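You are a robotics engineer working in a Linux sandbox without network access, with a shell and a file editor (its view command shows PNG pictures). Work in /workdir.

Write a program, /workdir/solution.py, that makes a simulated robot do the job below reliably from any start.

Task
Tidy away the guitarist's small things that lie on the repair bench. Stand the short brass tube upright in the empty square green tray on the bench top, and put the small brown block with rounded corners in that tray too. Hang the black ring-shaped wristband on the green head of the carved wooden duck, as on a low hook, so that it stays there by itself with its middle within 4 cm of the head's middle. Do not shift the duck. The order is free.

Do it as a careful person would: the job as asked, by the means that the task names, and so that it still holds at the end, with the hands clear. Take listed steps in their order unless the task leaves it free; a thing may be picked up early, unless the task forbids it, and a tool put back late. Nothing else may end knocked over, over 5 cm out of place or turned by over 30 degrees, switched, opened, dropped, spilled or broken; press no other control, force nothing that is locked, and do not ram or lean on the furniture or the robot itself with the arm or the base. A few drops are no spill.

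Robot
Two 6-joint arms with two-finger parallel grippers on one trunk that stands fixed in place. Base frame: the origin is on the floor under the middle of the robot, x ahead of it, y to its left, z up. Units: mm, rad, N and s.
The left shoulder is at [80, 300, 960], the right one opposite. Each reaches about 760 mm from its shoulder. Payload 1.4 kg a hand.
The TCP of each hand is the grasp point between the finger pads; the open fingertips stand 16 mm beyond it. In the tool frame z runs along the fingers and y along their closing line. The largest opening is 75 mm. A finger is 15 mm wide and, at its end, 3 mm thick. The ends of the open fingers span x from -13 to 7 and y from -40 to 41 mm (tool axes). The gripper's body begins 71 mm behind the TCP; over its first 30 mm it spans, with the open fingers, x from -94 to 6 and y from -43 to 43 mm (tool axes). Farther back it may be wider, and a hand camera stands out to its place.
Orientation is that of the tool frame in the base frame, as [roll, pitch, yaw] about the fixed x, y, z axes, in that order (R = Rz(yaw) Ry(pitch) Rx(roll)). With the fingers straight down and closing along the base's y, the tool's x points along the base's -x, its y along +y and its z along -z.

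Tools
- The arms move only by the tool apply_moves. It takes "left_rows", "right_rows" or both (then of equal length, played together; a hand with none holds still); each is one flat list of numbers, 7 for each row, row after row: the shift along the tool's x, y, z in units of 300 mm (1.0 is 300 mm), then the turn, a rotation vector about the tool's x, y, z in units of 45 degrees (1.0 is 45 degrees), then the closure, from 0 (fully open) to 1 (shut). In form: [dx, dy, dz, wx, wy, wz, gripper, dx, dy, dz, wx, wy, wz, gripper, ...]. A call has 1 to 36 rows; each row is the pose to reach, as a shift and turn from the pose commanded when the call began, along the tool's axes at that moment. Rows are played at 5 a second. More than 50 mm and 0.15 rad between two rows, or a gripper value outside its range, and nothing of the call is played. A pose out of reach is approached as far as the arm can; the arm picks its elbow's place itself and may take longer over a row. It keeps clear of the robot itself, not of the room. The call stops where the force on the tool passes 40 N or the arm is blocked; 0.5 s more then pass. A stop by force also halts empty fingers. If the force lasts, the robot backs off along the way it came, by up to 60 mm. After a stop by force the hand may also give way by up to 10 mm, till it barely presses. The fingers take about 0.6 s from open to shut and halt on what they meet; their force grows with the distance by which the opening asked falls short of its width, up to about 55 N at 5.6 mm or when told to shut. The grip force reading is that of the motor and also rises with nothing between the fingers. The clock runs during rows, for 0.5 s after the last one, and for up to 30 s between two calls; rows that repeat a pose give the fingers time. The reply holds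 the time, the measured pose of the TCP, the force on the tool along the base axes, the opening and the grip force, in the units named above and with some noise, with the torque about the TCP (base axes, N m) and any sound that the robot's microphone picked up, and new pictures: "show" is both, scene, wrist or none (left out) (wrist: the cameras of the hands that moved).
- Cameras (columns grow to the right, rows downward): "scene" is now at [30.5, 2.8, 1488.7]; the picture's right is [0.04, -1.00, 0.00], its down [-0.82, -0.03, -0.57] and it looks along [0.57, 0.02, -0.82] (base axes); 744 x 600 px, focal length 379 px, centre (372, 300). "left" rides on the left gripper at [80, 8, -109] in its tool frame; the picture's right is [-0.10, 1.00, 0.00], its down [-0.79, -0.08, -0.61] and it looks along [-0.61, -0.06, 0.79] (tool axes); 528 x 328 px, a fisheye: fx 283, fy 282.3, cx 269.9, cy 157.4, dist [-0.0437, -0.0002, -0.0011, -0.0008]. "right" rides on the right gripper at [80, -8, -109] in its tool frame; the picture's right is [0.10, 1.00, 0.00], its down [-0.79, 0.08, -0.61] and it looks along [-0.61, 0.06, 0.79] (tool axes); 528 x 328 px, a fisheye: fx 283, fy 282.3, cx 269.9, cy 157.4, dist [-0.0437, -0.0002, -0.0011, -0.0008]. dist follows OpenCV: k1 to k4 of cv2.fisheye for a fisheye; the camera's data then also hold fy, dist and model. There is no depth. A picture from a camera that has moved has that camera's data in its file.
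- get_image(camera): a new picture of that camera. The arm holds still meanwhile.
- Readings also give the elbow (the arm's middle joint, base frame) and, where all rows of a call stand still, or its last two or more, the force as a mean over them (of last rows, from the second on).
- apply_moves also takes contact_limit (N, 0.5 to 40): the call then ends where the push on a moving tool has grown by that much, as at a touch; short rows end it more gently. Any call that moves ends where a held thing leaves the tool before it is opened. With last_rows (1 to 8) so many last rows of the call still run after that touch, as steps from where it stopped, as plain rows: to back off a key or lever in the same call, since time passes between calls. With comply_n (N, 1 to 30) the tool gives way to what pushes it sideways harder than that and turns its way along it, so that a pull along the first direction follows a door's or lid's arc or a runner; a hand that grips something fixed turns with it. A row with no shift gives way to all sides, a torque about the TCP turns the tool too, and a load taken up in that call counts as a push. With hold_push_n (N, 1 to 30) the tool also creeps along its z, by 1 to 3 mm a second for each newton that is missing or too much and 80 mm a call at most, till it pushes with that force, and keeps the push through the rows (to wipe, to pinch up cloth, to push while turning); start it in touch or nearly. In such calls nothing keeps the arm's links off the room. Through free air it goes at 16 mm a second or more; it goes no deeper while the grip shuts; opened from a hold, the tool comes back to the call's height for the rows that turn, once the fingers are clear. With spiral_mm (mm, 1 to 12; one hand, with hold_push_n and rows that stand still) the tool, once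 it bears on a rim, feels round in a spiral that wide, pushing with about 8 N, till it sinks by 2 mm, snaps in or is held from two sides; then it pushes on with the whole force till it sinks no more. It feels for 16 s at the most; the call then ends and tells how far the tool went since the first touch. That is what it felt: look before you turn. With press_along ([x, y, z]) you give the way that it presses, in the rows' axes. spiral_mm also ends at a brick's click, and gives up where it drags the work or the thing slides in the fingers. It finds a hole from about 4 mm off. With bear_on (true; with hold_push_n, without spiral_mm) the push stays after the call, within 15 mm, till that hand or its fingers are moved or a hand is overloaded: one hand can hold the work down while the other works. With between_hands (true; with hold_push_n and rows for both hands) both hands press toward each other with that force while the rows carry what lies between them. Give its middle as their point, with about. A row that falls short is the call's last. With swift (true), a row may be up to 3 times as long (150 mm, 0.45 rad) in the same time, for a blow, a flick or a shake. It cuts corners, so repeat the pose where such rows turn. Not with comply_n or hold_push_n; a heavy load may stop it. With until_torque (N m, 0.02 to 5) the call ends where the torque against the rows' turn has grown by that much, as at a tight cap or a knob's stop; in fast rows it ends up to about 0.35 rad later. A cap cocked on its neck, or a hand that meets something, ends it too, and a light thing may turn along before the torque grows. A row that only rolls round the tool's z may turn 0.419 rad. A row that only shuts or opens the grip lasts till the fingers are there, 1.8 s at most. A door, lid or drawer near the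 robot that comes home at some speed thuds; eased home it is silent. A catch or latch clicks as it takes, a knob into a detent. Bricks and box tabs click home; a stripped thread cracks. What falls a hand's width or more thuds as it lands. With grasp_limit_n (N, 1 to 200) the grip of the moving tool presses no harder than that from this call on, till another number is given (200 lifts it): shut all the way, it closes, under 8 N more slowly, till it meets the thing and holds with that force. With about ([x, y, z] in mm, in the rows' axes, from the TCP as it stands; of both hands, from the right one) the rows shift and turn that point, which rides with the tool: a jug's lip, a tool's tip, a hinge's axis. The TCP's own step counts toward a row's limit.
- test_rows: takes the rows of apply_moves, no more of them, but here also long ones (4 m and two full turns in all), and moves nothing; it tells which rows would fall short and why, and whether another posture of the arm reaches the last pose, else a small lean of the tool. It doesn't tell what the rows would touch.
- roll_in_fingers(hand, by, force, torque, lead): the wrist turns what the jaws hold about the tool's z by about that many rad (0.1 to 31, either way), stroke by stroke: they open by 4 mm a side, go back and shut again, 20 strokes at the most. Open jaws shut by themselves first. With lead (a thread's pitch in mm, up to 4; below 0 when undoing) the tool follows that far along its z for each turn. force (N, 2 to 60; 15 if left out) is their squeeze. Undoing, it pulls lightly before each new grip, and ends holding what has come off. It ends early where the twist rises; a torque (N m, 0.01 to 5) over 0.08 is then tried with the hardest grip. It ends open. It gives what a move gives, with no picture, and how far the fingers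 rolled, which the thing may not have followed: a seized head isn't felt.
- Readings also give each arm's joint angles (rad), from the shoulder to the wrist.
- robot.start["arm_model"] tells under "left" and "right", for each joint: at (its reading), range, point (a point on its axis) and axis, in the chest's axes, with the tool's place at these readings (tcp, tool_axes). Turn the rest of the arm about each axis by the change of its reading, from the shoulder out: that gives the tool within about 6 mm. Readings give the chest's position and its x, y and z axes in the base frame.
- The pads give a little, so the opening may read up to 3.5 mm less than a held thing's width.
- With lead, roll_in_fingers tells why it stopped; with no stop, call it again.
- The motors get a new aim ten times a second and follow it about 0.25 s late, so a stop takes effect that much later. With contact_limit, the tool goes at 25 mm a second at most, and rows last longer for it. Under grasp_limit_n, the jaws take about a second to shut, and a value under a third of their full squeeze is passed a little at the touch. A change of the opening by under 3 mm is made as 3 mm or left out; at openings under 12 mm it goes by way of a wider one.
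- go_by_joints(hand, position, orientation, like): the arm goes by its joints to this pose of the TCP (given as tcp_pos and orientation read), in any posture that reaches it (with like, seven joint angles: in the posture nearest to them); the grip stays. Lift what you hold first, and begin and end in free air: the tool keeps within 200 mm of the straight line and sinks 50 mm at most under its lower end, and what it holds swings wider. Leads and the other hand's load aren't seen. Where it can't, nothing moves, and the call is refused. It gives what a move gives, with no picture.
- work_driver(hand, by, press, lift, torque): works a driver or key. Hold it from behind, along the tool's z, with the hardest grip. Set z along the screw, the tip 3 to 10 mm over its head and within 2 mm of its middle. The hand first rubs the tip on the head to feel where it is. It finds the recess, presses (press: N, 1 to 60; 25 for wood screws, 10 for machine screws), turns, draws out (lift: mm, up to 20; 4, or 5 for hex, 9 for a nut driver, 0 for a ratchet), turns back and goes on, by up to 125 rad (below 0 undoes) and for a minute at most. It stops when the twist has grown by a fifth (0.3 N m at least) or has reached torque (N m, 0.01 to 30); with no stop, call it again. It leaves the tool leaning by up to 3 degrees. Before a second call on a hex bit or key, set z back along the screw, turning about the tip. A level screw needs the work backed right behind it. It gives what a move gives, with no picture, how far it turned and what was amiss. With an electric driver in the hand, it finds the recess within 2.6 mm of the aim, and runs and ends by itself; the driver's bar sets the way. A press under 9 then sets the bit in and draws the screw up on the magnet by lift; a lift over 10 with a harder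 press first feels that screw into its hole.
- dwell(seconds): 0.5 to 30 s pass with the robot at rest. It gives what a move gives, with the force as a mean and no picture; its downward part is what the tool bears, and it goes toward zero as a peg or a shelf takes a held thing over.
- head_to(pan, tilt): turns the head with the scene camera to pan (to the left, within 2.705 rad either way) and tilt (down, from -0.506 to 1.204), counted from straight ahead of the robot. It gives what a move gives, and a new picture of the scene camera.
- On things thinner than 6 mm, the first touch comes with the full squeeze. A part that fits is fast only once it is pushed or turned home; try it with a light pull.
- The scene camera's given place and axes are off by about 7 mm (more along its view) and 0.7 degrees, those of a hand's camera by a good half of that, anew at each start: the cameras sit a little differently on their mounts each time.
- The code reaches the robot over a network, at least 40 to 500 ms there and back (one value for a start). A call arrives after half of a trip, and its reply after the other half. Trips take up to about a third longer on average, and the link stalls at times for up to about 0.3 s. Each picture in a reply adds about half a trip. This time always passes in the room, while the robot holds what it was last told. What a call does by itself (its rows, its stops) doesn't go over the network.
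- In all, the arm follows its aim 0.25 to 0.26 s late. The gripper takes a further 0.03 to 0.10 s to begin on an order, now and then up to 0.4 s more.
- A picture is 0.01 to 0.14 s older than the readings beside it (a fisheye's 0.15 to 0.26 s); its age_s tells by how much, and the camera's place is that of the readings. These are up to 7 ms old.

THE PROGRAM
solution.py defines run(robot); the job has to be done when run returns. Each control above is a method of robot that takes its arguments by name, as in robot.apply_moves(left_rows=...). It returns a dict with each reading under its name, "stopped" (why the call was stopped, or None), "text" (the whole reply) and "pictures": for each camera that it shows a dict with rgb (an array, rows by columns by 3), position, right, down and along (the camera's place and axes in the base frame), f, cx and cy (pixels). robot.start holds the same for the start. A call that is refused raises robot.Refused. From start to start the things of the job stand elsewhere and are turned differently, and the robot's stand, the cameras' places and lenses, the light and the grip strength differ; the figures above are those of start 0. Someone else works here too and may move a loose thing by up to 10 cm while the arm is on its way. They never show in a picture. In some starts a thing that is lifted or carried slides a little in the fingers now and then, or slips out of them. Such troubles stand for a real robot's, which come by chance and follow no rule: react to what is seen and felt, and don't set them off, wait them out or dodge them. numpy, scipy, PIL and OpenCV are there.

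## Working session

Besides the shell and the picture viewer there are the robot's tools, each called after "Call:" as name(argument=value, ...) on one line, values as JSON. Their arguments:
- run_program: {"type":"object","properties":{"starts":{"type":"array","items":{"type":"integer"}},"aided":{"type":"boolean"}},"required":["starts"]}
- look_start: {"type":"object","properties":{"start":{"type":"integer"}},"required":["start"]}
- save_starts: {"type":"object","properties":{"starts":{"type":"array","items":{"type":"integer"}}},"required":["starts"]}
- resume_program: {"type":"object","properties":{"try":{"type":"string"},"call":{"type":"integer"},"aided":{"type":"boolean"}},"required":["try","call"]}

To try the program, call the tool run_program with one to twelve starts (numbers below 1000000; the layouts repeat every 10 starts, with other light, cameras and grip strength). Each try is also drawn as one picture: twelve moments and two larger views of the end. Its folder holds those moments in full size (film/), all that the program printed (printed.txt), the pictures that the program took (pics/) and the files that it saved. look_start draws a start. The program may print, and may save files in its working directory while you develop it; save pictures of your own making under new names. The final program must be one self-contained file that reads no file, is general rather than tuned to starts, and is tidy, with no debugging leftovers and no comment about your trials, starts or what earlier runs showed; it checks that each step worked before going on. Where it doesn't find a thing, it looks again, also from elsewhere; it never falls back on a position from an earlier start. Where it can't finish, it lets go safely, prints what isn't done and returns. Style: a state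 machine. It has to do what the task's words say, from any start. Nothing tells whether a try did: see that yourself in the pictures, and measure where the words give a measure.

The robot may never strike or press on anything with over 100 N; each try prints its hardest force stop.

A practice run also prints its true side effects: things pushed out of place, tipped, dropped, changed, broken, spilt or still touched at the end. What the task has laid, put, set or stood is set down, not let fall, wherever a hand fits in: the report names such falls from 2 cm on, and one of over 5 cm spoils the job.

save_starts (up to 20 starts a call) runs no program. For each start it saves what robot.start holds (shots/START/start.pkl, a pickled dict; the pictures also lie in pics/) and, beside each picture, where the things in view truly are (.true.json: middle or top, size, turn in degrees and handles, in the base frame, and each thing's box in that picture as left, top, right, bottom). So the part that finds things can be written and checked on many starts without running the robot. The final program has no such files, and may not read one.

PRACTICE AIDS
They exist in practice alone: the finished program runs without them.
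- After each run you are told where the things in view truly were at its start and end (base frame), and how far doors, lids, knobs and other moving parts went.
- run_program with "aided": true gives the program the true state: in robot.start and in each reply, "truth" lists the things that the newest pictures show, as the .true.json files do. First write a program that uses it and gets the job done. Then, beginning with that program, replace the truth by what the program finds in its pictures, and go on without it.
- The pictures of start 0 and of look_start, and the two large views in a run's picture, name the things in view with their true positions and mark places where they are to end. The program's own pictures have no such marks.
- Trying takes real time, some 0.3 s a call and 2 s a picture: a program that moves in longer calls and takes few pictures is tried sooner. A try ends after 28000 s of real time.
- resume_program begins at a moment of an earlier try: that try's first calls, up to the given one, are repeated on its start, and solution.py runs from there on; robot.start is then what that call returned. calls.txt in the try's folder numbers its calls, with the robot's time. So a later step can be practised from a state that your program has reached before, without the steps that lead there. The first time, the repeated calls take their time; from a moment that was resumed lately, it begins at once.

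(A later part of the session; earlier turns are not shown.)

```bash
cd /workdir; cat src/a_geom.py src/b_shapes.py src/c_vision.py
```

```text
import cv2
import numpy as np
from scipy.spatial import ConvexHull
from scipy.spatial.transform import Rotation

BENCH = 850.0
UP = np.array([0.0, 0.0, 1.0])
DEG = np.pi / 180
NOTHING = np.empty((0, 3))
DESTINATION = {"block": "tray", "tube": "tray", "band": "duck"}


# ---------------------------------------------------------------- geometry

def turn(vector):
    return Rotation.from_rotvec(vector).as_matrix()


def turn_vector(matrix):
    return Rotation.from_matrix(matrix).as_rotvec()


def orthonormal(axes):
    return Rotation.from_matrix(np.transpose(axes)).as_matrix()


def yawed(angle):
    return turn(np.multiply.outer(angle, UP))


def length(vectors):
    return np.linalg.norm(vectors, axis=-1)


def unit(vectors):
    return vectors / np.maximum(length(vectors), 1e-9)[..., None]


def ramp(value, low, high):
    return np.clip((value - low) / (high - low), 0, 1)


def grid(*axes):
    return np.stack(np.meshgrid(*axes, indexing="ij"), -1).reshape(-1, len(axes)).astype(float)


def circle(radius, z, count=32):
    angle = np.arange(count) * 2 * np.pi / count
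    return np.c_[radius * np.cos(angle), radius * np.sin(angle), np.full(count, float(z))]


def cylinder(radius, low, high, count=32):
    return np.r_[circle(radius, low, count), circle(radius, high, count)]


def ellipsoid(radii, count=24):
    levels = np.linspace(-np.pi / 2, np.pi / 2, count // 2 + 1)
    return np.concatenate([circle(np.cos(a), np.sin(a), count) for a in levels]) * radii


def rounded_box(low, high, radii):
    corners = grid(*zip(np.add(low, radii), np.subtract(high, radii)))
    return (corners[:, None] + ellipsoid(radii, 12)).reshape(-1, 3)


class Pose:
    def __init__(self, position, axes=np.eye(3)):
        self.p, self.R = np.array(position, float), np.array(axes, float)

    def __call__(self, points):
        return np.asarray(points) @ self.R.T + self.p

    def __matmul__(self, other):
        return Pose(self(other.p), self.R @ other.R)

    def inverse(self):
        return Pose(-self.p @ self.R, self.R.T)

    def shifted(self, shift):
        return Pose(self.p + shift, self.R)

    def turned(self, vector):
        return Pose(self.p, turn(vector) @ self.R)

    def toward(self, other, share):
        return self.shifted(share * (other.p - self.p)).turned(share * turn_vector(other.R @ self.R.T))

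    def gap(self, other):
        """Distance and angle to another pose."""
        return length(other.p - self.p), length(turn_vector(other.R @ self.R.T))


ORIGIN = Pose(np.zeros(3))


class Solid:
    """The convex hull of some points."""

    def __init__(self, points):
        planes = np.unique(ConvexHull(points).equations.round(3), axis=0)
        self.normals, self.offsets = planes[:, :3], planes[:, 3]

    def distance(self, points):
        return (points @ self.normals.T + self.offsets).max(-1)

    def hides(self, eye, points, margin):
        slope = (points - eye) @ self.normals.T + 1e-9
        cut = (margin - self.normals @ eye - self.offsets) / slope
        enters = np.where(slope < 0, cut, 0).max(-1)
        return enters < np.where(slope > 0, cut, 1).min(-1, initial=1)


# ---------------------------------------------------------------- shapes

class Part:
    """A convex piece of one colour. Its outline counts only where it lies within the parts
    `within` and outside the parts `without`. A hole has the colour outside it. An opening
    looks dark only while it is `facing` both upward and the camera."""

    def __init__(self, colour, points, hole=False, within=(), without=(), facing=None):
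        self.colour, self.points = colour, np.asarray(points, float)
        self.hole, self.within, self.without, self.facing = hole, within, without, facing

    def shows(self, pose, eye):
        directions = np.array([UP, unit(eye - pose(self.points.mean(0)))])
        return self.facing is None or (directions @ pose.R @ self.facing).min() > 0.25


class Shape:
    """A thing's parts (for outlines), probes (colour, points, weight; for coarse searches),
    solids (for hiding and clearance) and rests (height of its origin, axes, yaws to try)."""

    def __init__(self, parts, probes=(), solids=(), rests=()):
        self.parts, self.probes, self.rests = parts, probes, rests
        self.solids = [Solid(points) for points in solids]
        self.corners = np.concatenate(solids) if solids else None


def solid_probes(colour, points, margin=8.0):
    points = points[np.linspace(0, len(points) - 1, 23).astype(int)]
    middle = (points.min(0) + points.max(0)) / 2
    spokes = points - middle
    return [(colour, middle + np.r_[spokes * 0.75, spokes[::3] * 0.3], 1.0),
            (colour, points + margin * unit(spokes), -0.8)]


def rest(height, tip=(0, 0, 0), span=1, step=20):
    return height, turn(np.multiply(tip, DEG)), np.arange(0, span, step) * DEG


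TUBE_RADIUS, TUBE_BORE, TUBE_LENGTH = 12.5, 9.7, 60.0
BLOCK_SIZE = np.array([50.0, 35.0, 30.0])
BAND_RADIUS, BAND_BORE, BAND_WIDTH = 33.9, 31.7, 14.0
BAND_MIDDLE, BAND_PINCH, TUBE_HOLD = 32.5, 4.0, 12.0
TRAY_INNER, TRAY_HEIGHT, TRAY_FLOOR = 60.0, 50.0, 3.0
HEAD_RADII, HEAD_HEIGHT = np.array([28.7, 19.2, 21.8]), 115.3

TUBE_SKIN = cylinder(TUBE_RADIUS, -TUBE_LENGTH / 2, TUBE_LENGTH / 2)
TUBE_ENDS = [Part(colour, circle(radius, end * TUBE_LENGTH / 2), colour == "brass", [0], facing=end * UP)
             for colour, radius in (("brass", TUBE_RADIUS + 0.3), ("black", TUBE_BORE)) for end in (1, -1)]
BLOCK_SKIN = rounded_box([-25, -17.5, -8.6], [25, 17.5, 15], [5.8, 5.8, 5.8])
TRAY_SKIN = np.r_[rounded_box([-65.6, -65.6, 23], [65.6, 65.6, 23], [7.4, 7.4, 0]),
                  rounded_box([-63.2, -63.2, -25], [63.2, 63.2, -25], [7.4, 7.4, 0])]
TRAY_WALLS = [grid([TRAY_INNER + 1, 65], [-65, 65], [-25, 25]) @ yawed(a * DEG) for a in (0, 90, 180, 270)]
BAND_WALL = grid([BAND_BORE, BAND_RADIUS], [-8.8, 8.8], [-BAND_WIDTH / 2, BAND_WIDTH / 2])
HEAD_SKIN = ellipsoid(HEAD_RADII)
NECK_SKIN = cylinder(14.4, -50, -10, 16) + [3.6, 0, 0]
BILL_SKIN = np.r_[grid([-26], [-9.7, 9.7], [-8.5, -0.7]), grid([-61], [-9, 9], [-14.6, -12.5])]
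BODY_SKIN = np.r_[grid([-28], [-15, 15], [-95, -65]), grid([15, 100], [-45, 45], [-100, -65]),
                  grid([5, 100], [-20, 20], [-HEAD_HEIGHT, -45]), grid([163], [-9, 9], [-42, -30])]

SHAPES = {
    "tray": Shape([Part("green", TRAY_SKIN)], solid_probes("green", TRAY_SKIN, 20), TRAY_WALLS,
                  [rest(TRAY_HEIGHT / 2, span=90, step=15)]),
    "duck": Shape(
        [Part("green", HEAD_SKIN, without=[1, 2]), Part("green", NECK_SKIN, without=[0, 2]),
         Part("ochre", BILL_SKIN, without=[0])],
        solid_probes("green", HEAD_SKIN) + [("ochre", grid([-56, -46, -36], [-4, 4], [-8]), 0.7),
                                            ("reddish", grid([50, 75, 100], [-20, 0, 20], [-65]), 0.5)],
        [ellipsoid(HEAD_RADII, 12), NECK_SKIN, BILL_SKIN, BODY_SKIN], [rest(HEAD_HEIGHT, span=360)]),
    "band": Shape(
        [Part("black", cylinder(BAND_RADIUS, -BAND_WIDTH / 2, BAND_WIDTH / 2, 48)),
         Part("black", circle(BAND_BORE, BAND_WIDTH / 2, 48), hole=True, within=[2]),
         Part("black", circle(BAND_BORE, -BAND_WIDTH / 2, 48), hole=True, within=[1])],
        [("black", circle(BAND_BORE + 1, 0, 24), 1.0),
         ("black", np.r_[circle(48, 0, 16), circle(8, 0, 8)], -0.8)],
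        [BAND_WALL @ yawed(a * DEG) for a in range(0, 360, 30)], [rest(BAND_WIDTH / 2)]),
    "block": Shape([Part("brown", BLOCK_SKIN)], solid_probes("reddish", BLOCK_SKIN),
                   [grid(*np.outer(BLOCK_SIZE, np.linspace(-0.5, 0.5, 3)))],
                   [rest(15, span=180), rest(15, (180, 0, 0), 180), rest(17.5, (90, 0, 0), 360),
                    rest(25, (0, 90, 0), 360)]),
    "tube": Shape([Part("brass", TUBE_SKIN, without=[1, 2])] + TUBE_ENDS, solid_probes("golden", TUBE_SKIN),
                  [np.concatenate([circle(TUBE_RADIUS, z, 12) for z in np.linspace(-0.5, 0.5, 4) * TUBE_LENGTH])],
                  [rest(TUBE_LENGTH / 2), rest(TUBE_RADIUS, (0, 90, 0), 180, 15)]),
}

OPEN = 75.0
USUAL_UP = np.array([-np.sin(35 * DEG), 0, -np.cos(35 * DEG)])
FINGER_TIP = np.array([[5.5, 0, 16], [5.5, 2.6, 16], [-5.3, 0, 16.3], [-16.5, 0, 4],
                       [-34.4, 0, -24.6], [8.4, 8.1, -24.6]])
FINGER = np.r_[FINGER_TIP, [[8.4, 22, -55], [8.4, 22, -70], [8.4, 0, -70], [-60, 0, -70]]]
PALM = grid([-94, 10], [-68, 68], [-57, -110])
FINGER_SOLID, PALM_SOLID = Solid(FINGER), Solid(PALM)
FINGER_EDGES = np.concatenate([np.linspace(*ends) for ends in (
    ([6, 0, 16], [8, 0, -55], 8), ([6, 3, 16], [8, 8, -20], 5), ([8, 10, -27], [8, 22, -55], 4),
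    ([-6, 0, 16], [-18, 0, 3], 3), ([-6, 3, 16], [-18, 6, 3], 3), ([-23, 0, -5], [-55, 0, -55], 5),
    ([-23, 8, -5], [-55, 20, -55], 5))])
HAND_BODY = np.r_[grid([-94, -60, -26, 8], np.linspace(-60, 60, 5), [-60]), grid([-94, 8], [-60, 0, 60], [-100]),
                  grid([30, 55], [0], [-116]), ellipsoid([15, 23, 15], 8)[7:-7] + [86, 0, -116],
                  np.concatenate([circle(35, z, 6) for z in (-140, -190, -240)]) - [44, 0, 0]]


def finger_poses(opening):
    return [Pose([0, side * opening / 2, 0], np.diag([1, side, 1])) for side in (1, -1)]


OPEN_TIPS = Shape([Part("grey", pose(FINGER_TIP)) for pose in finger_poses(OPEN)])


# ---------------------------------------------------------------- vision

# How the tones (light, warm, yellow) change from the surroundings into each colour.
CONTRASTS = {"green": (-1.2, -5, 1), "ochre": (0.5, 1, 2.5), "brass": (0.3, -1, 4), "brown": (-2, 5, -2),
             "black": (-1.5, 0, 0), "grey": (-2, 0, 0)}


def enclosed(points, polygon):
    """Which image points lie within a convex polygon."""
    edges = np.roll(polygon, -1, 0) - polygon
    spokes = points[:, None] - polygon
    sides = edges[:, 0] * spokes[..., 1] - edges[:, 1] * spokes[..., 0]
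    return (sides >= 0).all(1) | (sides <= 0).all(1)


def sample(image, pixels):
    flat = pixels.reshape(-1, 2).astype(np.float32)
    padded = np.resize(flat, (len(flat) // 1024 + 1, 1024, 2))
    values = cv2.remap(image, padded, None, cv2.INTER_LINEAR).reshape(-1, *image.shape[2:])
    return values[:len(flat)].reshape(*pixels.shape[:-1], *image.shape[2:])


def spread_of(distance, degrees):
    """The expected errors of a pose, along and about the three axes."""
    return np.repeat([distance, degrees * DEG], 3)


def camera_pose(picture):
    return Pose(picture["position"], orthonormal([picture["right"], picture["down"], picture["along"]]))


class Match:
    """A shape's pose in a picture, how well its visible outline lies on edges of its colour,
    and the share of the outline that is visible."""

    def __init__(self, pose, quality, visible):
        self.pose, self.quality, self.visible = pose, quality, visible


class View:
    """One picture with its camera, and how strongly each pixel has each thing's colour."""

    def __init__(self, picture, camera):
        self.camera = camera
        self.focal = np.array([picture["f"], picture.get("fy", picture["f"])])
        self.centre = np.array([picture["cx"], picture["cy"]]) - 0.5
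        self.fisheye = picture.get("dist")
        rgb = picture["rgb"].astype(np.float32)
        self.light = 330 * (rgb / 255) ** 1.5
        self.tones = self.balanced(rgb)
        self.colours = self.classify()
        self.inside = np.ones(rgb.shape[:2], np.float32)
        self.uncovered = self.inside.copy()
        self.screens = []

    def project(self, points, camera=None):
        local = (camera or self.camera).inverse()(points)
        if self.fisheye is None:
            return local[..., :2] / np.maximum(local[..., 2:], 1) * self.focal + self.centre
        angle = np.minimum(np.arctan2(length(local[..., :2]), local[..., 2]), 1.6)
        radius = angle * np.polyval([*self.fisheye[::-1], 1], angle ** 2)
        return unit(local[..., :2]) * radius[..., None] * self.focal + self.centre

    def balanced(self, rgb):
        """Each pixel's tones, counted from the bench's wood, which takes out light and cast."""
        smooth = cv2.GaussianBlur(rgb, (0, 0), 0.6) + 6
        red, green, blue = np.log(smooth).transpose(2, 0, 1)
        tones = np.dstack([np.log(smooth.mean(2)), red - green, green - blue])
        wood = sample(tones, self.project(grid(np.arange(430, 760, 6), np.arange(-400, 400, 6), [BENCH])))
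        wood = wood[(abs(wood[:, 1] - 0.3) < 0.25) & (abs(wood[:, 2] - 0.45) < 0.35)]
        if len(wood) > 20:
            wood = np.median(wood[wood[:, 0] >= np.median(wood[:, 0])], axis=0)
        else:
            wood = np.array([5.0, 0.23, 0.38], np.float32)
        return tones - wood

    def classify(self):
        """Outlines go by loose colours, which hold in shade and gloss; searches go by the strict
        ones, golden and reddish."""
        light, warm, yellow = self.tones.transpose(2, 0, 1)
        brown = ramp(-light, 0.05, 0.25) * ramp(warm, -0.25, -0.1) * ramp(-abs(yellow - 0.05), -0.55, -0.35)
        golden = ramp(yellow - 0.6 * warm + 0.2 * light, 0.07, 0.16) * ramp(warm, -0.25, -0.17)
        return {
            "green": ramp(-warm, 0.03, 0.18) * ramp(yellow - warm, 0, 0.15),
            "ochre": ramp(yellow, 0.15, 0.4) * ramp(warm, -0.1, 0) * ramp(light, -1.2, -0.8),
            "brass": ramp(yellow, 0.05, 0.2),
            "golden": np.maximum(ramp(yellow, 0.6, 0.85), golden),
            "brown": brown,
            "reddish": brown * ramp(warm - yellow, 0.03, 0.16) * ramp(warm, -0.05, 0.05),
            "wood": ramp(-length(self.tones * [0.4, 1, 0.7]), -0.25, -0.12),
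            "black": ramp(-light, 0.5, 1.2),
            "grey": ramp(-light, 0.3, 0.9),
        }

    def add_fingers(self, tool, opening):
        """Fingers hide what is behind them, and nothing black shows in front of them."""
        self.screens.append((PALM_SOLID, self.camera.inverse() @ tool))
        for pose in finger_poses(opening):
            self.screens.append((FINGER_SOLID, self.camera.inverse() @ tool @ pose))
            corners = cv2.convexHull(self.project((tool @ pose)(FINGER)).round().astype(np.int32))
            cv2.fillConvexPoly(self.uncovered, corners, 0)
            cv2.polylines(self.uncovered, [corners], True, 0, 4)
        self.colours["black"] *= self.uncovered

    def hidden(self, points, camera, others):
        screens = [(solid, camera @ pose) for solid, pose in self.screens]
        screens += [(solid, pose) for shape, pose in others for solid in shape.solids]
        hidden = np.zeros(len(points), bool)
        for solid, pose in screens:
            hidden |= solid.hides(pose.inverse()(camera.p), pose.inverse()(points), 1.0)
        return hidden

    def probe(self, shape, placed):
        """How well the probes meet their colours; `placed` takes their points to pixels."""
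        return sum(weight * sample(self.colours[colour], placed(points)).mean(-1)
                   for colour, points, weight in shape.probes)

    def likeness(self, shape, pose, others):
        """The same for one pose, by those probes that nothing hides."""
        def placed(points):
            seen = ~self.hidden(pose(points), self.camera, others)
            return self.project(pose(points[seen | ~seen.any()]))
        return self.probe(shape, placed)

    def aim(self, placed):
        """Turns the camera to where the probes of the placed shapes meet their colours best."""
        swing = np.arange(-13, 13.1, 0.65)
        swings = grid(swing, swing, np.linspace(-6, 6, 5)) * DEG
        turns, scores = turn(swings), np.zeros(len(swings))
        for shape, pose in placed:
            local = self.camera.inverse() @ pose
            scores += self.probe(shape, lambda points: self.project(self.camera(local(points) @ turns)))
        self.camera = self.camera @ ORIGIN.turned(swings[scores.argmax()])

    def spots(self, shape, positions, rotations, count):
        """The positions, well apart, where the shape's probes meet their colours best."""
        colour, points, _ = shape.probes[0]
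        near = cv2.dilate(self.colours[colour], np.ones((5, 5)))
        met = sample(near, self.project(positions[:, None] + points[::4] @ rotations[0].T))
        positions = positions[met.mean(1) > 0.15]
        if not len(positions):
            return
        scores = np.max([self.probe(shape, lambda points: self.project(positions[:, None] + points @ R.T))
                         for R in rotations], axis=0)
        enough = max(0.1, 0.4 * scores.max())
        for _ in range(count):
            if scores.max() < enough:
                return
            spot = positions[scores.argmax()]
            scores[length(positions - spot) < 20] = 0
            yield spot

    def outline(self, shape, pose, camera):
        """For each part: colour, points on its outline, and normals that leave the colour."""
        pixels = [self.project(pose(part.points), camera) for part in shape.parts]
        orders = [cv2.convexHull(each.astype(np.float32), returnPoints=False).ravel() for each in pixels]
        polygons = [each[order] for each, order in zip(pixels, orders)]
        showing = [part.shows(pose, camera.p) for part in shape.parts]
        for index in np.flatnonzero(showing):
            part, order, polygon = shape.parts[index], orders[index], polygons[index]
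            edges = np.roll(polygon, -1, 0) - polygon
            lengths = length(edges) + 1e-9
            ends = np.cumsum(lengths)
            count = int(np.clip(ends[-1] / 2.5, 16, 150))
            along = (np.arange(count) + 0.5) / count * ends[-1]
            edge = np.searchsorted(ends, along)
            left = ((ends[edge] - along) / lengths[edge])[:, None]
            corners = part.points[order]
            points = corners[edge] * left + np.roll(corners, -1, 0)[edge] * (1 - left)
            at = polygon[edge] + edges[edge] * (1 - left)
            normals = unit(edges[edge][:, ::-1] * [1, -1])
            normals *= np.sign(((at - polygon.mean(0)) * normals).sum()) * (-1 if part.hole else 1)
            keep = np.ones(count, bool)
            for other in part.within:
                keep &= enclosed(at, polygons[other])
            for other in part.without:
                keep &= ~(enclosed(at, polygons[other]) & showing[other])
            if keep.any():
                yield part.colour, points[keep], normals[keep]

    def edges(self, colour, at, normals, reach):
        """Along each normal: where the colour ends, how clearly, and whether that is in view."""
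        steps = np.arange(-round(2 * reach) - 6, round(2 * reach) + 7) / 2
        pixels = at[:, None] + steps[:, None] * normals[:, None]
        coloured = cv2.blur(sample(self.colours[colour], pixels), (3, 1))
        profile = cv2.blur(sample(self.tones, pixels) @ CONTRASTS[colour], (3, 1))
        free = sample(self.uncovered if colour == "black" else self.inside, pixels)
        free = cv2.erode(free, np.ones((1, 9)))[:, 4:-4] > 0.99
        strength = coloured[:, :-8] * ramp(profile[:, :-8] - profile[:, 8:], 0.2, 1) * free
        light = sample(self.light, pixels)
        contrast = length(light[:, 2:-6] - light[:, 6:-2])
        steps = steps[4:-4]
        best = (strength * (contrast + 5) * np.exp(-0.5 * (steps / reach) ** 2)).argmax(1)
        weight = (strength > 0.02) * contrast ** 3 * (abs(steps - steps[best, None]) < 1.6) + 1e-9
        offset = (weight * steps).sum(1) / weight.sum(1)
        return offset, strength[np.arange(len(at)), best], free[:, len(steps) // 2]

    def trace(self, shape, pose, camera, others, reach):
        """Rows of outline point, normal, edge pixel and strength, and the match they make."""
        rows = []
        for colour, points, normals in self.outline(shape, pose, camera):
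            at = self.project(pose(points), camera)
            offset, strength, free = self.edges(colour, at, normals, reach)
            rows.append(np.c_[points, normals, at + offset[:, None] * normals, strength, offset, free])
        rows = np.concatenate(rows)
        seen = (rows[:, 9] > 0) & ~self.hidden(pose(rows[:, :3]), camera, others)
        blur = max(1.5, self.focal[0] / length(pose.p - camera.p))
        facing = np.c_[np.ones(len(rows)), (rows[:, 3:5] @ circle(1, 0, 12)[:6, :2].T) ** 4][seen]
        support = (rows[seen, 7] * np.exp(-0.5 * (rows[seen, 8] / blur) ** 2)) @ facing / (facing.sum(0) + 1.5)
        quality = (support[0] + support.min()) / 2
        return rows[seen, :8], Match(pose, quality, seen.mean())

    def fit(self, camera, items, camera_spread=np.zeros(6), others=(), rounds=6):
        """Moves the items (shape, pose, spread) and the camera till outlines lie on edges. Gives
        camera and matches."""
        spread = np.concatenate([camera_spread] + [each for _, _, each in items])
        free = np.flatnonzero(spread)
        starts = [camera] + [pose for _, pose, _ in items]
        change = np.zeros(len(spread))

        def poses(change):
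            steps = (change * spread).reshape(-1, 2, 3)
            return [pose.shifted(shift).turned(angle) for pose, (shift, angle) in zip(starts, steps)]

        def traces(reaches):
            camera, *moved = poses(change)
            placed = [(item[0], pose) for item, pose in zip(items, moved)]
            return [self.trace(*each, camera, placed[:i] + placed[i + 1:] + list(others), reaches[i])
                    for i, each in enumerate(placed)]

        def misses(change, tables):
            camera, *moved = poses(change)
            return np.concatenate([((self.project(pose(rows[:, :3]), camera) - rows[:, 5:7]) * rows[:, 3:5]).sum(1)
                                   for pose, rows in zip(moved, tables)])

        doubts = np.array([(each[0] + camera_spread[0]) / length(pose.p - camera.p) for _, pose, each in items])
        for reaches in np.geomspace(np.clip(1.2 * self.focal[0] * (doubts + camera_spread[3]), 4, 24), 2, rounds):
            tables = [rows for rows, _ in traces(reaches)]
            reach = np.repeat(reaches, [len(rows) for rows in tables])
            strength = np.concatenate(tables)[:, 7]
            miss = misses(change, tables)
            slope = np.array([misses(change + step, tables) - miss
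                              for step in 1e-3 * np.eye(len(change))[free]]) * 1e3
            for _ in range(2):
                weight = strength / (1 + (miss / (0.4 * reach)) ** 2) / (0.6 * reach) ** 2
                step = np.linalg.solve((slope * weight) @ slope.T + np.eye(len(free)),
                                       slope @ (weight * miss) + change[free])
                change[free] -= step
                miss = miss - step @ slope
        return poses(change)[0], [match for _, match in traces(reaches)]
```

```bash
cd /workdir; cat src/d_arm.py src/e_bench.py
```

```text
# ---------------------------------------------------------------- arms

BACKLASH = np.array([2.5, 13.5, 6.5, 4.5, 4.0, 4.0]) / 1000
FLAW_SPREAD = np.r_[np.array([0.7, 0.8, 0.9, 3, 2, 2.5]) * DEG, 10, 10, 3, spread_of(2, 0.3)]
FINE, ROUGH = 2.5, 7.0


class Trouble(Exception):
    """A step did not go as planned."""


def hand_axes(heading, lean):
    """The fingers lean from straight down towards the heading, and close across it."""
    return yawed(heading) @ turn([0, -lean, 0]) @ np.diag([-1.0, 1.0, -1.0])


def ahead(tool):
    """The level direction that a hand is heading in."""
    return unit(np.cross(tool.R[:, 1], UP))


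def line(start, goal, pace):
    """Poses from the start to the goal, at most `pace` mm apart and turning as gently."""
    distance, angle = start.gap(goal)
    count = int(max(distance, 250 * angle) / pace) + 1
    return [start.toward(goal, step / count) for step in range(count + 1)]


class Chain:
    """An arm's kinematics as its motors read it, for many postures at once."""

    def __init__(self, start, side):
        model, chest = start["arm_model"][side], np.array(start["chest position"])
        self.moving = np.ptp(model["range"], axis=1) > 0
        self.zero, self.limits, points, axes = (
            np.array(model[key])[self.moving] for key in ("at", "range", "point", "axis"))
        self.points, self.axes = points + chest, unit(axes)
        self.tool = Pose(model["tcp"] + chest, orthonormal(model["tool_axes"]))

    def forward(self, angles):
        """The tool's positions and axes, and each joint's point and axis."""
        R, shift, points, axes = np.eye(3)[None].repeat(len(angles), 0), 0, [], []
        for point, axis, change in zip(self.points, self.axes, (angles - self.zero).T):
            points.append(R @ point + shift)
            axes.append(R @ axis)
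            R = R @ turn(change[:, None] * axis)
            shift = points[-1] - R @ point
        return R @ self.tool.p + shift, R @ self.tool.R, np.stack(points, 1), np.stack(axes, 1)

    def poses(self, postures):
        return list(map(Pose, *self.forward(np.array(postures))[:2]))

    def solve(self, goals, start):
        """For each goal, the joint angles near the start that reach it, and how far they miss."""
        positions, rotations = np.array([g.p for g in goals]), np.array([g.R for g in goals])
        angles = np.tile(start, (len(goals), 1))
        for _ in range(14):
            p, R, points, axes = self.forward(angles)
            miss = np.c_[(positions - p) / 200, turn_vector(rotations @ R.transpose(0, 2, 1))]
            slope = np.concatenate([np.cross(axes, p[:, None] - points) / 200, axes], 2)
            step = np.linalg.solve(slope @ slope.transpose(0, 2, 1) + 1e-3 * np.eye(6), slope @ miss[..., None])
            angles += step[..., 0] * 0.4 / np.maximum(0.4, abs(step).max(1))
        return angles, length(miss)

    def aims(self, aim, postures):
        """Friction holds each joint back behind its aim, so the aims for a path lead it by that
        much, the way that each joint turns. A joint that sticks keeps up to three times the lead."""
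        lead = np.clip(self.solve([aim], postures[0])[0][0] - postures[0], -3 * BACKLASH, 3 * BACKLASH)
        low, high, aims = np.minimum(lead, -BACKLASH), np.maximum(lead, BACKLASH), []
        for before, posture in zip(postures, postures[1:]):
            lead = np.clip(lead + 10 * (posture - before), low, high)
            aims.append(np.clip(posture + lead, *self.limits.T))
        return self.poses(aims)


class Arm:
    """One hand. `aim` is the tool as commanded, `reading` as read, and `tool` as it truly stands.
    `flaws` tell the last two apart: an offset of each joint, a shift of the whole arm, and a pose
    in the tool frame. `mount` is the camera and `grip` the held thing, both in the tool frame."""

    def __init__(self, robot, side):
        self.robot, self.side = robot, side
        self.outward = 1 if side == "left" else -1
        self.chain = Chain(robot.start, side)
        self.flaws, self.covariance = np.zeros(15), np.diag(FLAW_SPREAD ** 2)
        self.closure, self.held, self.grip, self.held_width = 0.0, None, None, 0.0
        self.note(robot.start)
        self.aim, self.sighted, self.mount = self.reading, self.reading, None

    def note(self, reply):
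        axes = Rotation.from_euler("xyz", reply[f"{self.side}_orientation"]).as_matrix()
        self.reading = Pose(reply[f"{self.side}_tcp_pos"], axes)
        self.opening = reply[f"{self.side}_grip_width"]
        angles = np.array(reply[f"{self.side}_joint angles"])[self.chain.moving]
        self.angles = self.chain.solve([self.reading], angles)[0][0]

    @property
    def slack(self):
        return Pose(self.flaws[9:12], turn(self.flaws[12:]))

    @property
    def tool(self):
        return self.chain.poses([self.angles + self.flaws[:6]])[0].shifted(self.flaws[6:9]) @ self.slack

    @property
    def slipped(self):
        return self.held is not None and self.opening < 0.45 * self.held_width

    @property
    def load(self):
        return self.grip(SHAPES[self.held].corners) if self.held else NOTHING

    def heading(self, point):
        x, y, _ = point - self.chain.points[0]
        return np.arctan2(y, x)

    def postures(self, goals, start):
        """The joints' readings with the tool truly at each goal, and how far they miss."""
        unslack = self.slack.inverse()
        angles, miss = self.chain.solve([goal.shifted(-self.flaws[6:9]) @ unslack for goal in goals], start)
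        return angles - self.flaws[:6], miss

    def spare(self, goals):
        """For each goal, how far the joints stay from their limits and from a stretched elbow;
        negative where it is out of reach."""
        angles, miss = self.postures(goals, self.chain.zero)
        spare = np.minimum(angles - self.chain.limits[:, 0], self.chain.limits[:, 1] - angles)
        spare[:, 2] = (angles[:, 2] - 0.4) / 2
        return spare.min(1) - 10 * miss

    def bulk(self):
        """Solids round the links and the hand, with room to spare."""
        ball, tool = ellipsoid([1, 1, 1], 8), self.tool
        shoulder, elbow, wrist, hand = self.chain.forward(self.angles[None])[2][0, 1:5]
        fingers = [pose(FINGER) for pose in finger_poses(OPEN + 20)]
        pieces = ([shoulder + 60 * ball, elbow + 95 * ball], [elbow + 95 * ball, wrist + 55 * ball],
                  [wrist + 55 * ball, hand + 65 * ball, tool(PALM)],
                  [tool(points) for points in [PALM, 45 * ball, self.load, *fingers]],
                  [tool(25 * ball + [x, 0, -116]) for x in (0, 90)])
        return [Solid(np.concatenate(piece)) for piece in pieces]

    def doubt(self):
        """The spread of the camera's pose, which grows with the way since the last sighting."""
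        distance, angle = self.sighted.gap(self.reading)
        way = min(distance + 3 * angle / DEG, 450)
        return spread_of(1 + 0.015 * way, 0.2 + 0.004 * way)

    def sight(self, camera):
        """Shares out among the flaws, as a Kalman filter does, where the camera truly is."""
        seen = camera @ self.mount.inverse()
        p, R, points, axes = (each[0] for each in self.chain.forward(self.angles[None] + self.flaws[:6]))
        slope = np.c_[np.c_[np.cross(axes, p - points), axes].T, np.eye(6, 3), np.kron(np.eye(2), R)]
        self.covariance[9:, 9:] += np.diag((spread_of(1, 0.15) + 0.2 * self.doubt()) ** 2)
        gain = self.covariance @ slope.T @ np.linalg.inv(slope @ self.covariance @ slope.T)
        self.covariance -= gain @ slope @ self.covariance
        for _ in range(3):
            self.flaws += gain @ np.r_[seen.p - self.tool.p, turn_vector(seen.R @ self.tool.R.T)]
        self.sighted = self.reading

    def play(self, aims, **options):
        steps = [self.aim.inverse() @ aim for aim in aims]
        rows = [float(x) for step in steps for x in (*step.p / 300, *turn_vector(step.R) / (45 * DEG), self.closure)]
        reply = self.robot.apply_moves(**{f"{self.side}_rows": rows}, **options)
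        self.note(reply)
        self.aim = self.reading if reply["stopped"] else aims[-1]
        if self.slipped:
            raise Trouble(f"the {self.held} slipped out of the fingers")
        if reply["stopped"]:
            raise Trouble(f"the {self.side} hand was stopped: {reply['stopped']}")
        return reply

    def move(self, goal, pace=25.0):
        """Goes to the goal on a straight line, at `pace` mm a row."""
        aims = self.chain.aims(self.aim, self.postures(line(self.tool, goal, pace), self.angles)[0])
        aims = [pose for pair in zip([self.aim] + aims, aims + aims[-1:]) for pose in line(*pair, 35)[1:]]
        for first in range(0, len(aims), 36):
            self.play(aims[first:first + 36])

    def go(self, goal, tolerance):
        """Closes in on the goal till the readings agree."""
        for _ in range(3):
            distance, angle = self.tool.gap(goal)
            if distance > tolerance or angle > 0.008 * tolerance:
                self.move(goal, 3.5 * tolerance)
        if self.tool.gap(goal)[0] > tolerance + 6:
            raise Trouble(f"the {self.side} hand does not get to its place")

    def lower(self, goal):
        """Lowers the held thing in short steps, till it is at the goal or comes to rest sooner.
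        The soft joints bear only lightly on it."""
        heights = [np.inf, np.inf, self.tool.p[2]]
        while goal.p[2] + 1 < heights[-1] < heights[-3] - 3:
            share = min(1, 14 / (heights[-1] - goal.p[2] + 2))
            self.move(self.tool.toward(goal.shifted(-2 * UP), share), 6)
            heights.append(self.tool.p[2])

    def set_opening(self, opening, **options):
        self.closure = float(1 - min(opening, OPEN) / OPEN)
        self.play([self.aim] * 5, **options)

    def pictures(self, show):
        return self.play([self.aim], show=show)["pictures"]


# ---------------------------------------------------------------- the bench

GONE, SEEN, HELD, SURE = 0.2, 0.3, 0.4, 0.5


def hanging(roll, pitch=30, height=-12):
    """A pose of the band round the duck's head; it usually rests on the bill, its back down."""
    return Pose([-2, -0.2 * roll, height], turn(np.array([roll, pitch, 0]) * DEG))


class Bench:
    """Where the things are. A lost thing keeps its last pose as an obstacle till it is found."""

    def __init__(self):
        self.poses, self.lost, self.front = {}, set(SHAPES), None

    def placed(self, but=()):
        return [(SHAPES[name], pose) for name, pose in self.poses.items() if name not in but]

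    def ground(self, points):
        if "tray" not in self.poses:
            return BENCH
        return BENCH + TRAY_FLOOR * (abs(self.poses["tray"].inverse()(points)[..., :2]).max(-1) < TRAY_INNER)

    def clearance(self, clouds, but=()):
        """For each cloud of points, its distance from the things, up to 50 mm."""
        room = np.full(clouds.shape[:-1], 50.0)
        for shape, pose in self.placed(but):
            local = pose.inverse()(clouds)
            near = ((local > shape.corners.min(0) - 50) & (local < shape.corners.max(0) + 50)).all(-1)
            room[near] = np.min([room[near]] + [solid.distance(local[near]) for solid in shape.solids], axis=0)
        return room.min(-1)

    def done(self, name):
        if self.lost & {name, DESTINATION[name]} or name not in self.poses:
            return False
        pose = self.poses[name]
        if name == "band":
            local = self.poses["duck"].inverse() @ pose
            return length(local.p) < 30 and abs(local.p[:2]).max() < 20
        return self.ground(pose.p) > BENCH and (name == "block" or abs(pose.R[2, 2]) > 0.98)

    def find_front(self, view):
        """The top begins at the first row across it that is mostly wood."""
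        rows = np.arange(320, 520, 6)
        wood = sample(view.colours["wood"], view.project(grid(rows, np.arange(-220, 220, 5), [BENCH])))
        self.front = rows[(wood.reshape(len(rows), -1).mean(1) > 0.6).argmax()]

    @staticmethod
    def spread(name, pose, distance):
        """How far a thing may be from its pose: one that rests only slides and turns."""
        if name == "band" and pose.p[2] > BENCH + 2 * BAND_WIDTH:
            return spread_of(min(distance, 4), 11)
        is_round = name in ("band", "tube") and abs(pose.R[2, 2]) > 0.9
        return np.array([distance, distance, 0, 0, 0, 0 if is_round else 0.025 * distance])

    def guesses(self, view, name):
        """Lists of poses that a thing may have in a picture, the likeliest list first. Places
        that the camera sees at a flat angle are left out."""
        shape = SHAPES[name]
        places = grid(self.front + np.arange(0, 310, 4), np.arange(-480, 480, 4), [BENCH])
        places = places[unit(view.camera.p - places)[:, 2] > 0.45]
        places[:, 2] = BENCH if name in ("tray", "duck") else self.ground(places)
        for height, axes, yaws in shape.rests:
            rotations = yawed(yaws) @ axes
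            spots = view.spots(shape, places + height * UP, rotations, 4)
            yield [Pose(spot, R) for spot in spots for R in rotations]
        if name == "band" and "duck" not in self.lost:
            yield [self.poses["duck"] @ hanging(roll, *lie)
                   for roll in (-20, 0, 20) for lie in ((30, -12), (20, 0), (-15, 8))]

    def search(self, view, name):
        """The best match of a thing anywhere in a picture."""
        shape, but = SHAPES[name], self.lost | {name}
        best, handicap = Match(None, 0, 0), 0
        for poses in self.guesses(view, name):
            for pose in poses:
                item = shape, pose, self.spread(name, pose, 12)
                _, (match,) = view.fit(view.camera, [item], others=self.placed(but), rounds=4)
                match.quality *= ramp(view.likeness(shape, match.pose, self.placed(but)), 0.25, 0.55)
                if (match.quality > best.quality + handicap and match.visible > 0.3
                        and self.clearance(match.pose(shape.probes[0][1]), but) > -8):
                    best, handicap = match, 0
            if best.quality > 0.75:
                break
            handicap = 0.05
        return best

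    def match(self, view, camera_spread, distances):
        """Fits the camera and the things to a picture; `distances` tells how far some things may
        be off. Gives camera and matches."""
        items = {name: (SHAPES[name], pose, self.spread(name, pose, distances.get(name, 2)))
                 for name, pose in self.poses.items() if name not in self.lost}
        if not items:
            return view.camera, {}
        camera, matches = view.fit(view.camera, list(items.values()), camera_spread)
        return camera, dict(zip(items, matches))

    def check(self, view, camera_spread, distances):
        """The same, but things that are clearly not at their places count as lost."""
        camera, matches = self.match(view, camera_spread, distances)
        gone = {name for name, match in matches.items() if match.visible > 0.5 and match.quality < GONE}
        self.lost |= gone
        return self.check(view, camera_spread, distances) if gone else (camera, matches)

    def track(self, view, camera_spread, distances):
        """Brings the view's camera and the things' poses up to date. Gives the matches taken."""
        view.camera, matches = self.check(view, camera_spread, distances)
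        shown = {name: match for name, match in matches.items()
                 if match.visible > 0.2 and match.quality > (SEEN if name in distances else SURE)}
        self.poses.update({name: match.pose for name, match in shown.items()})
        return shown

    def explore(self, view, camera_spread, wanted):
        """Searches the whole picture for those wanted things that tracking is not sure of."""
        distances = dict.fromkeys(wanted, 8)
        _, matches = self.check(view, camera_spread, distances)
        self.track(view, camera_spread, distances)
        for name in [name for name in SHAPES if name in wanted]:
            here = matches.get(name, Match(None, 0, 0))
            if here.quality < SURE + 0.1 or here.visible < 0.3:
                match = self.search(view, name)
                if match.quality > (SURE - 0.05 if name in self.lost else max(SURE, here.quality + 0.1)):
                    self.poses[name] = match.pose
                    self.lost.discard(name)
                elif here.quality < SEEN + 0.05 and here.visible > 0.3:
                    self.lost.add(name)
        return self.track(view, camera_spread, distances)
```

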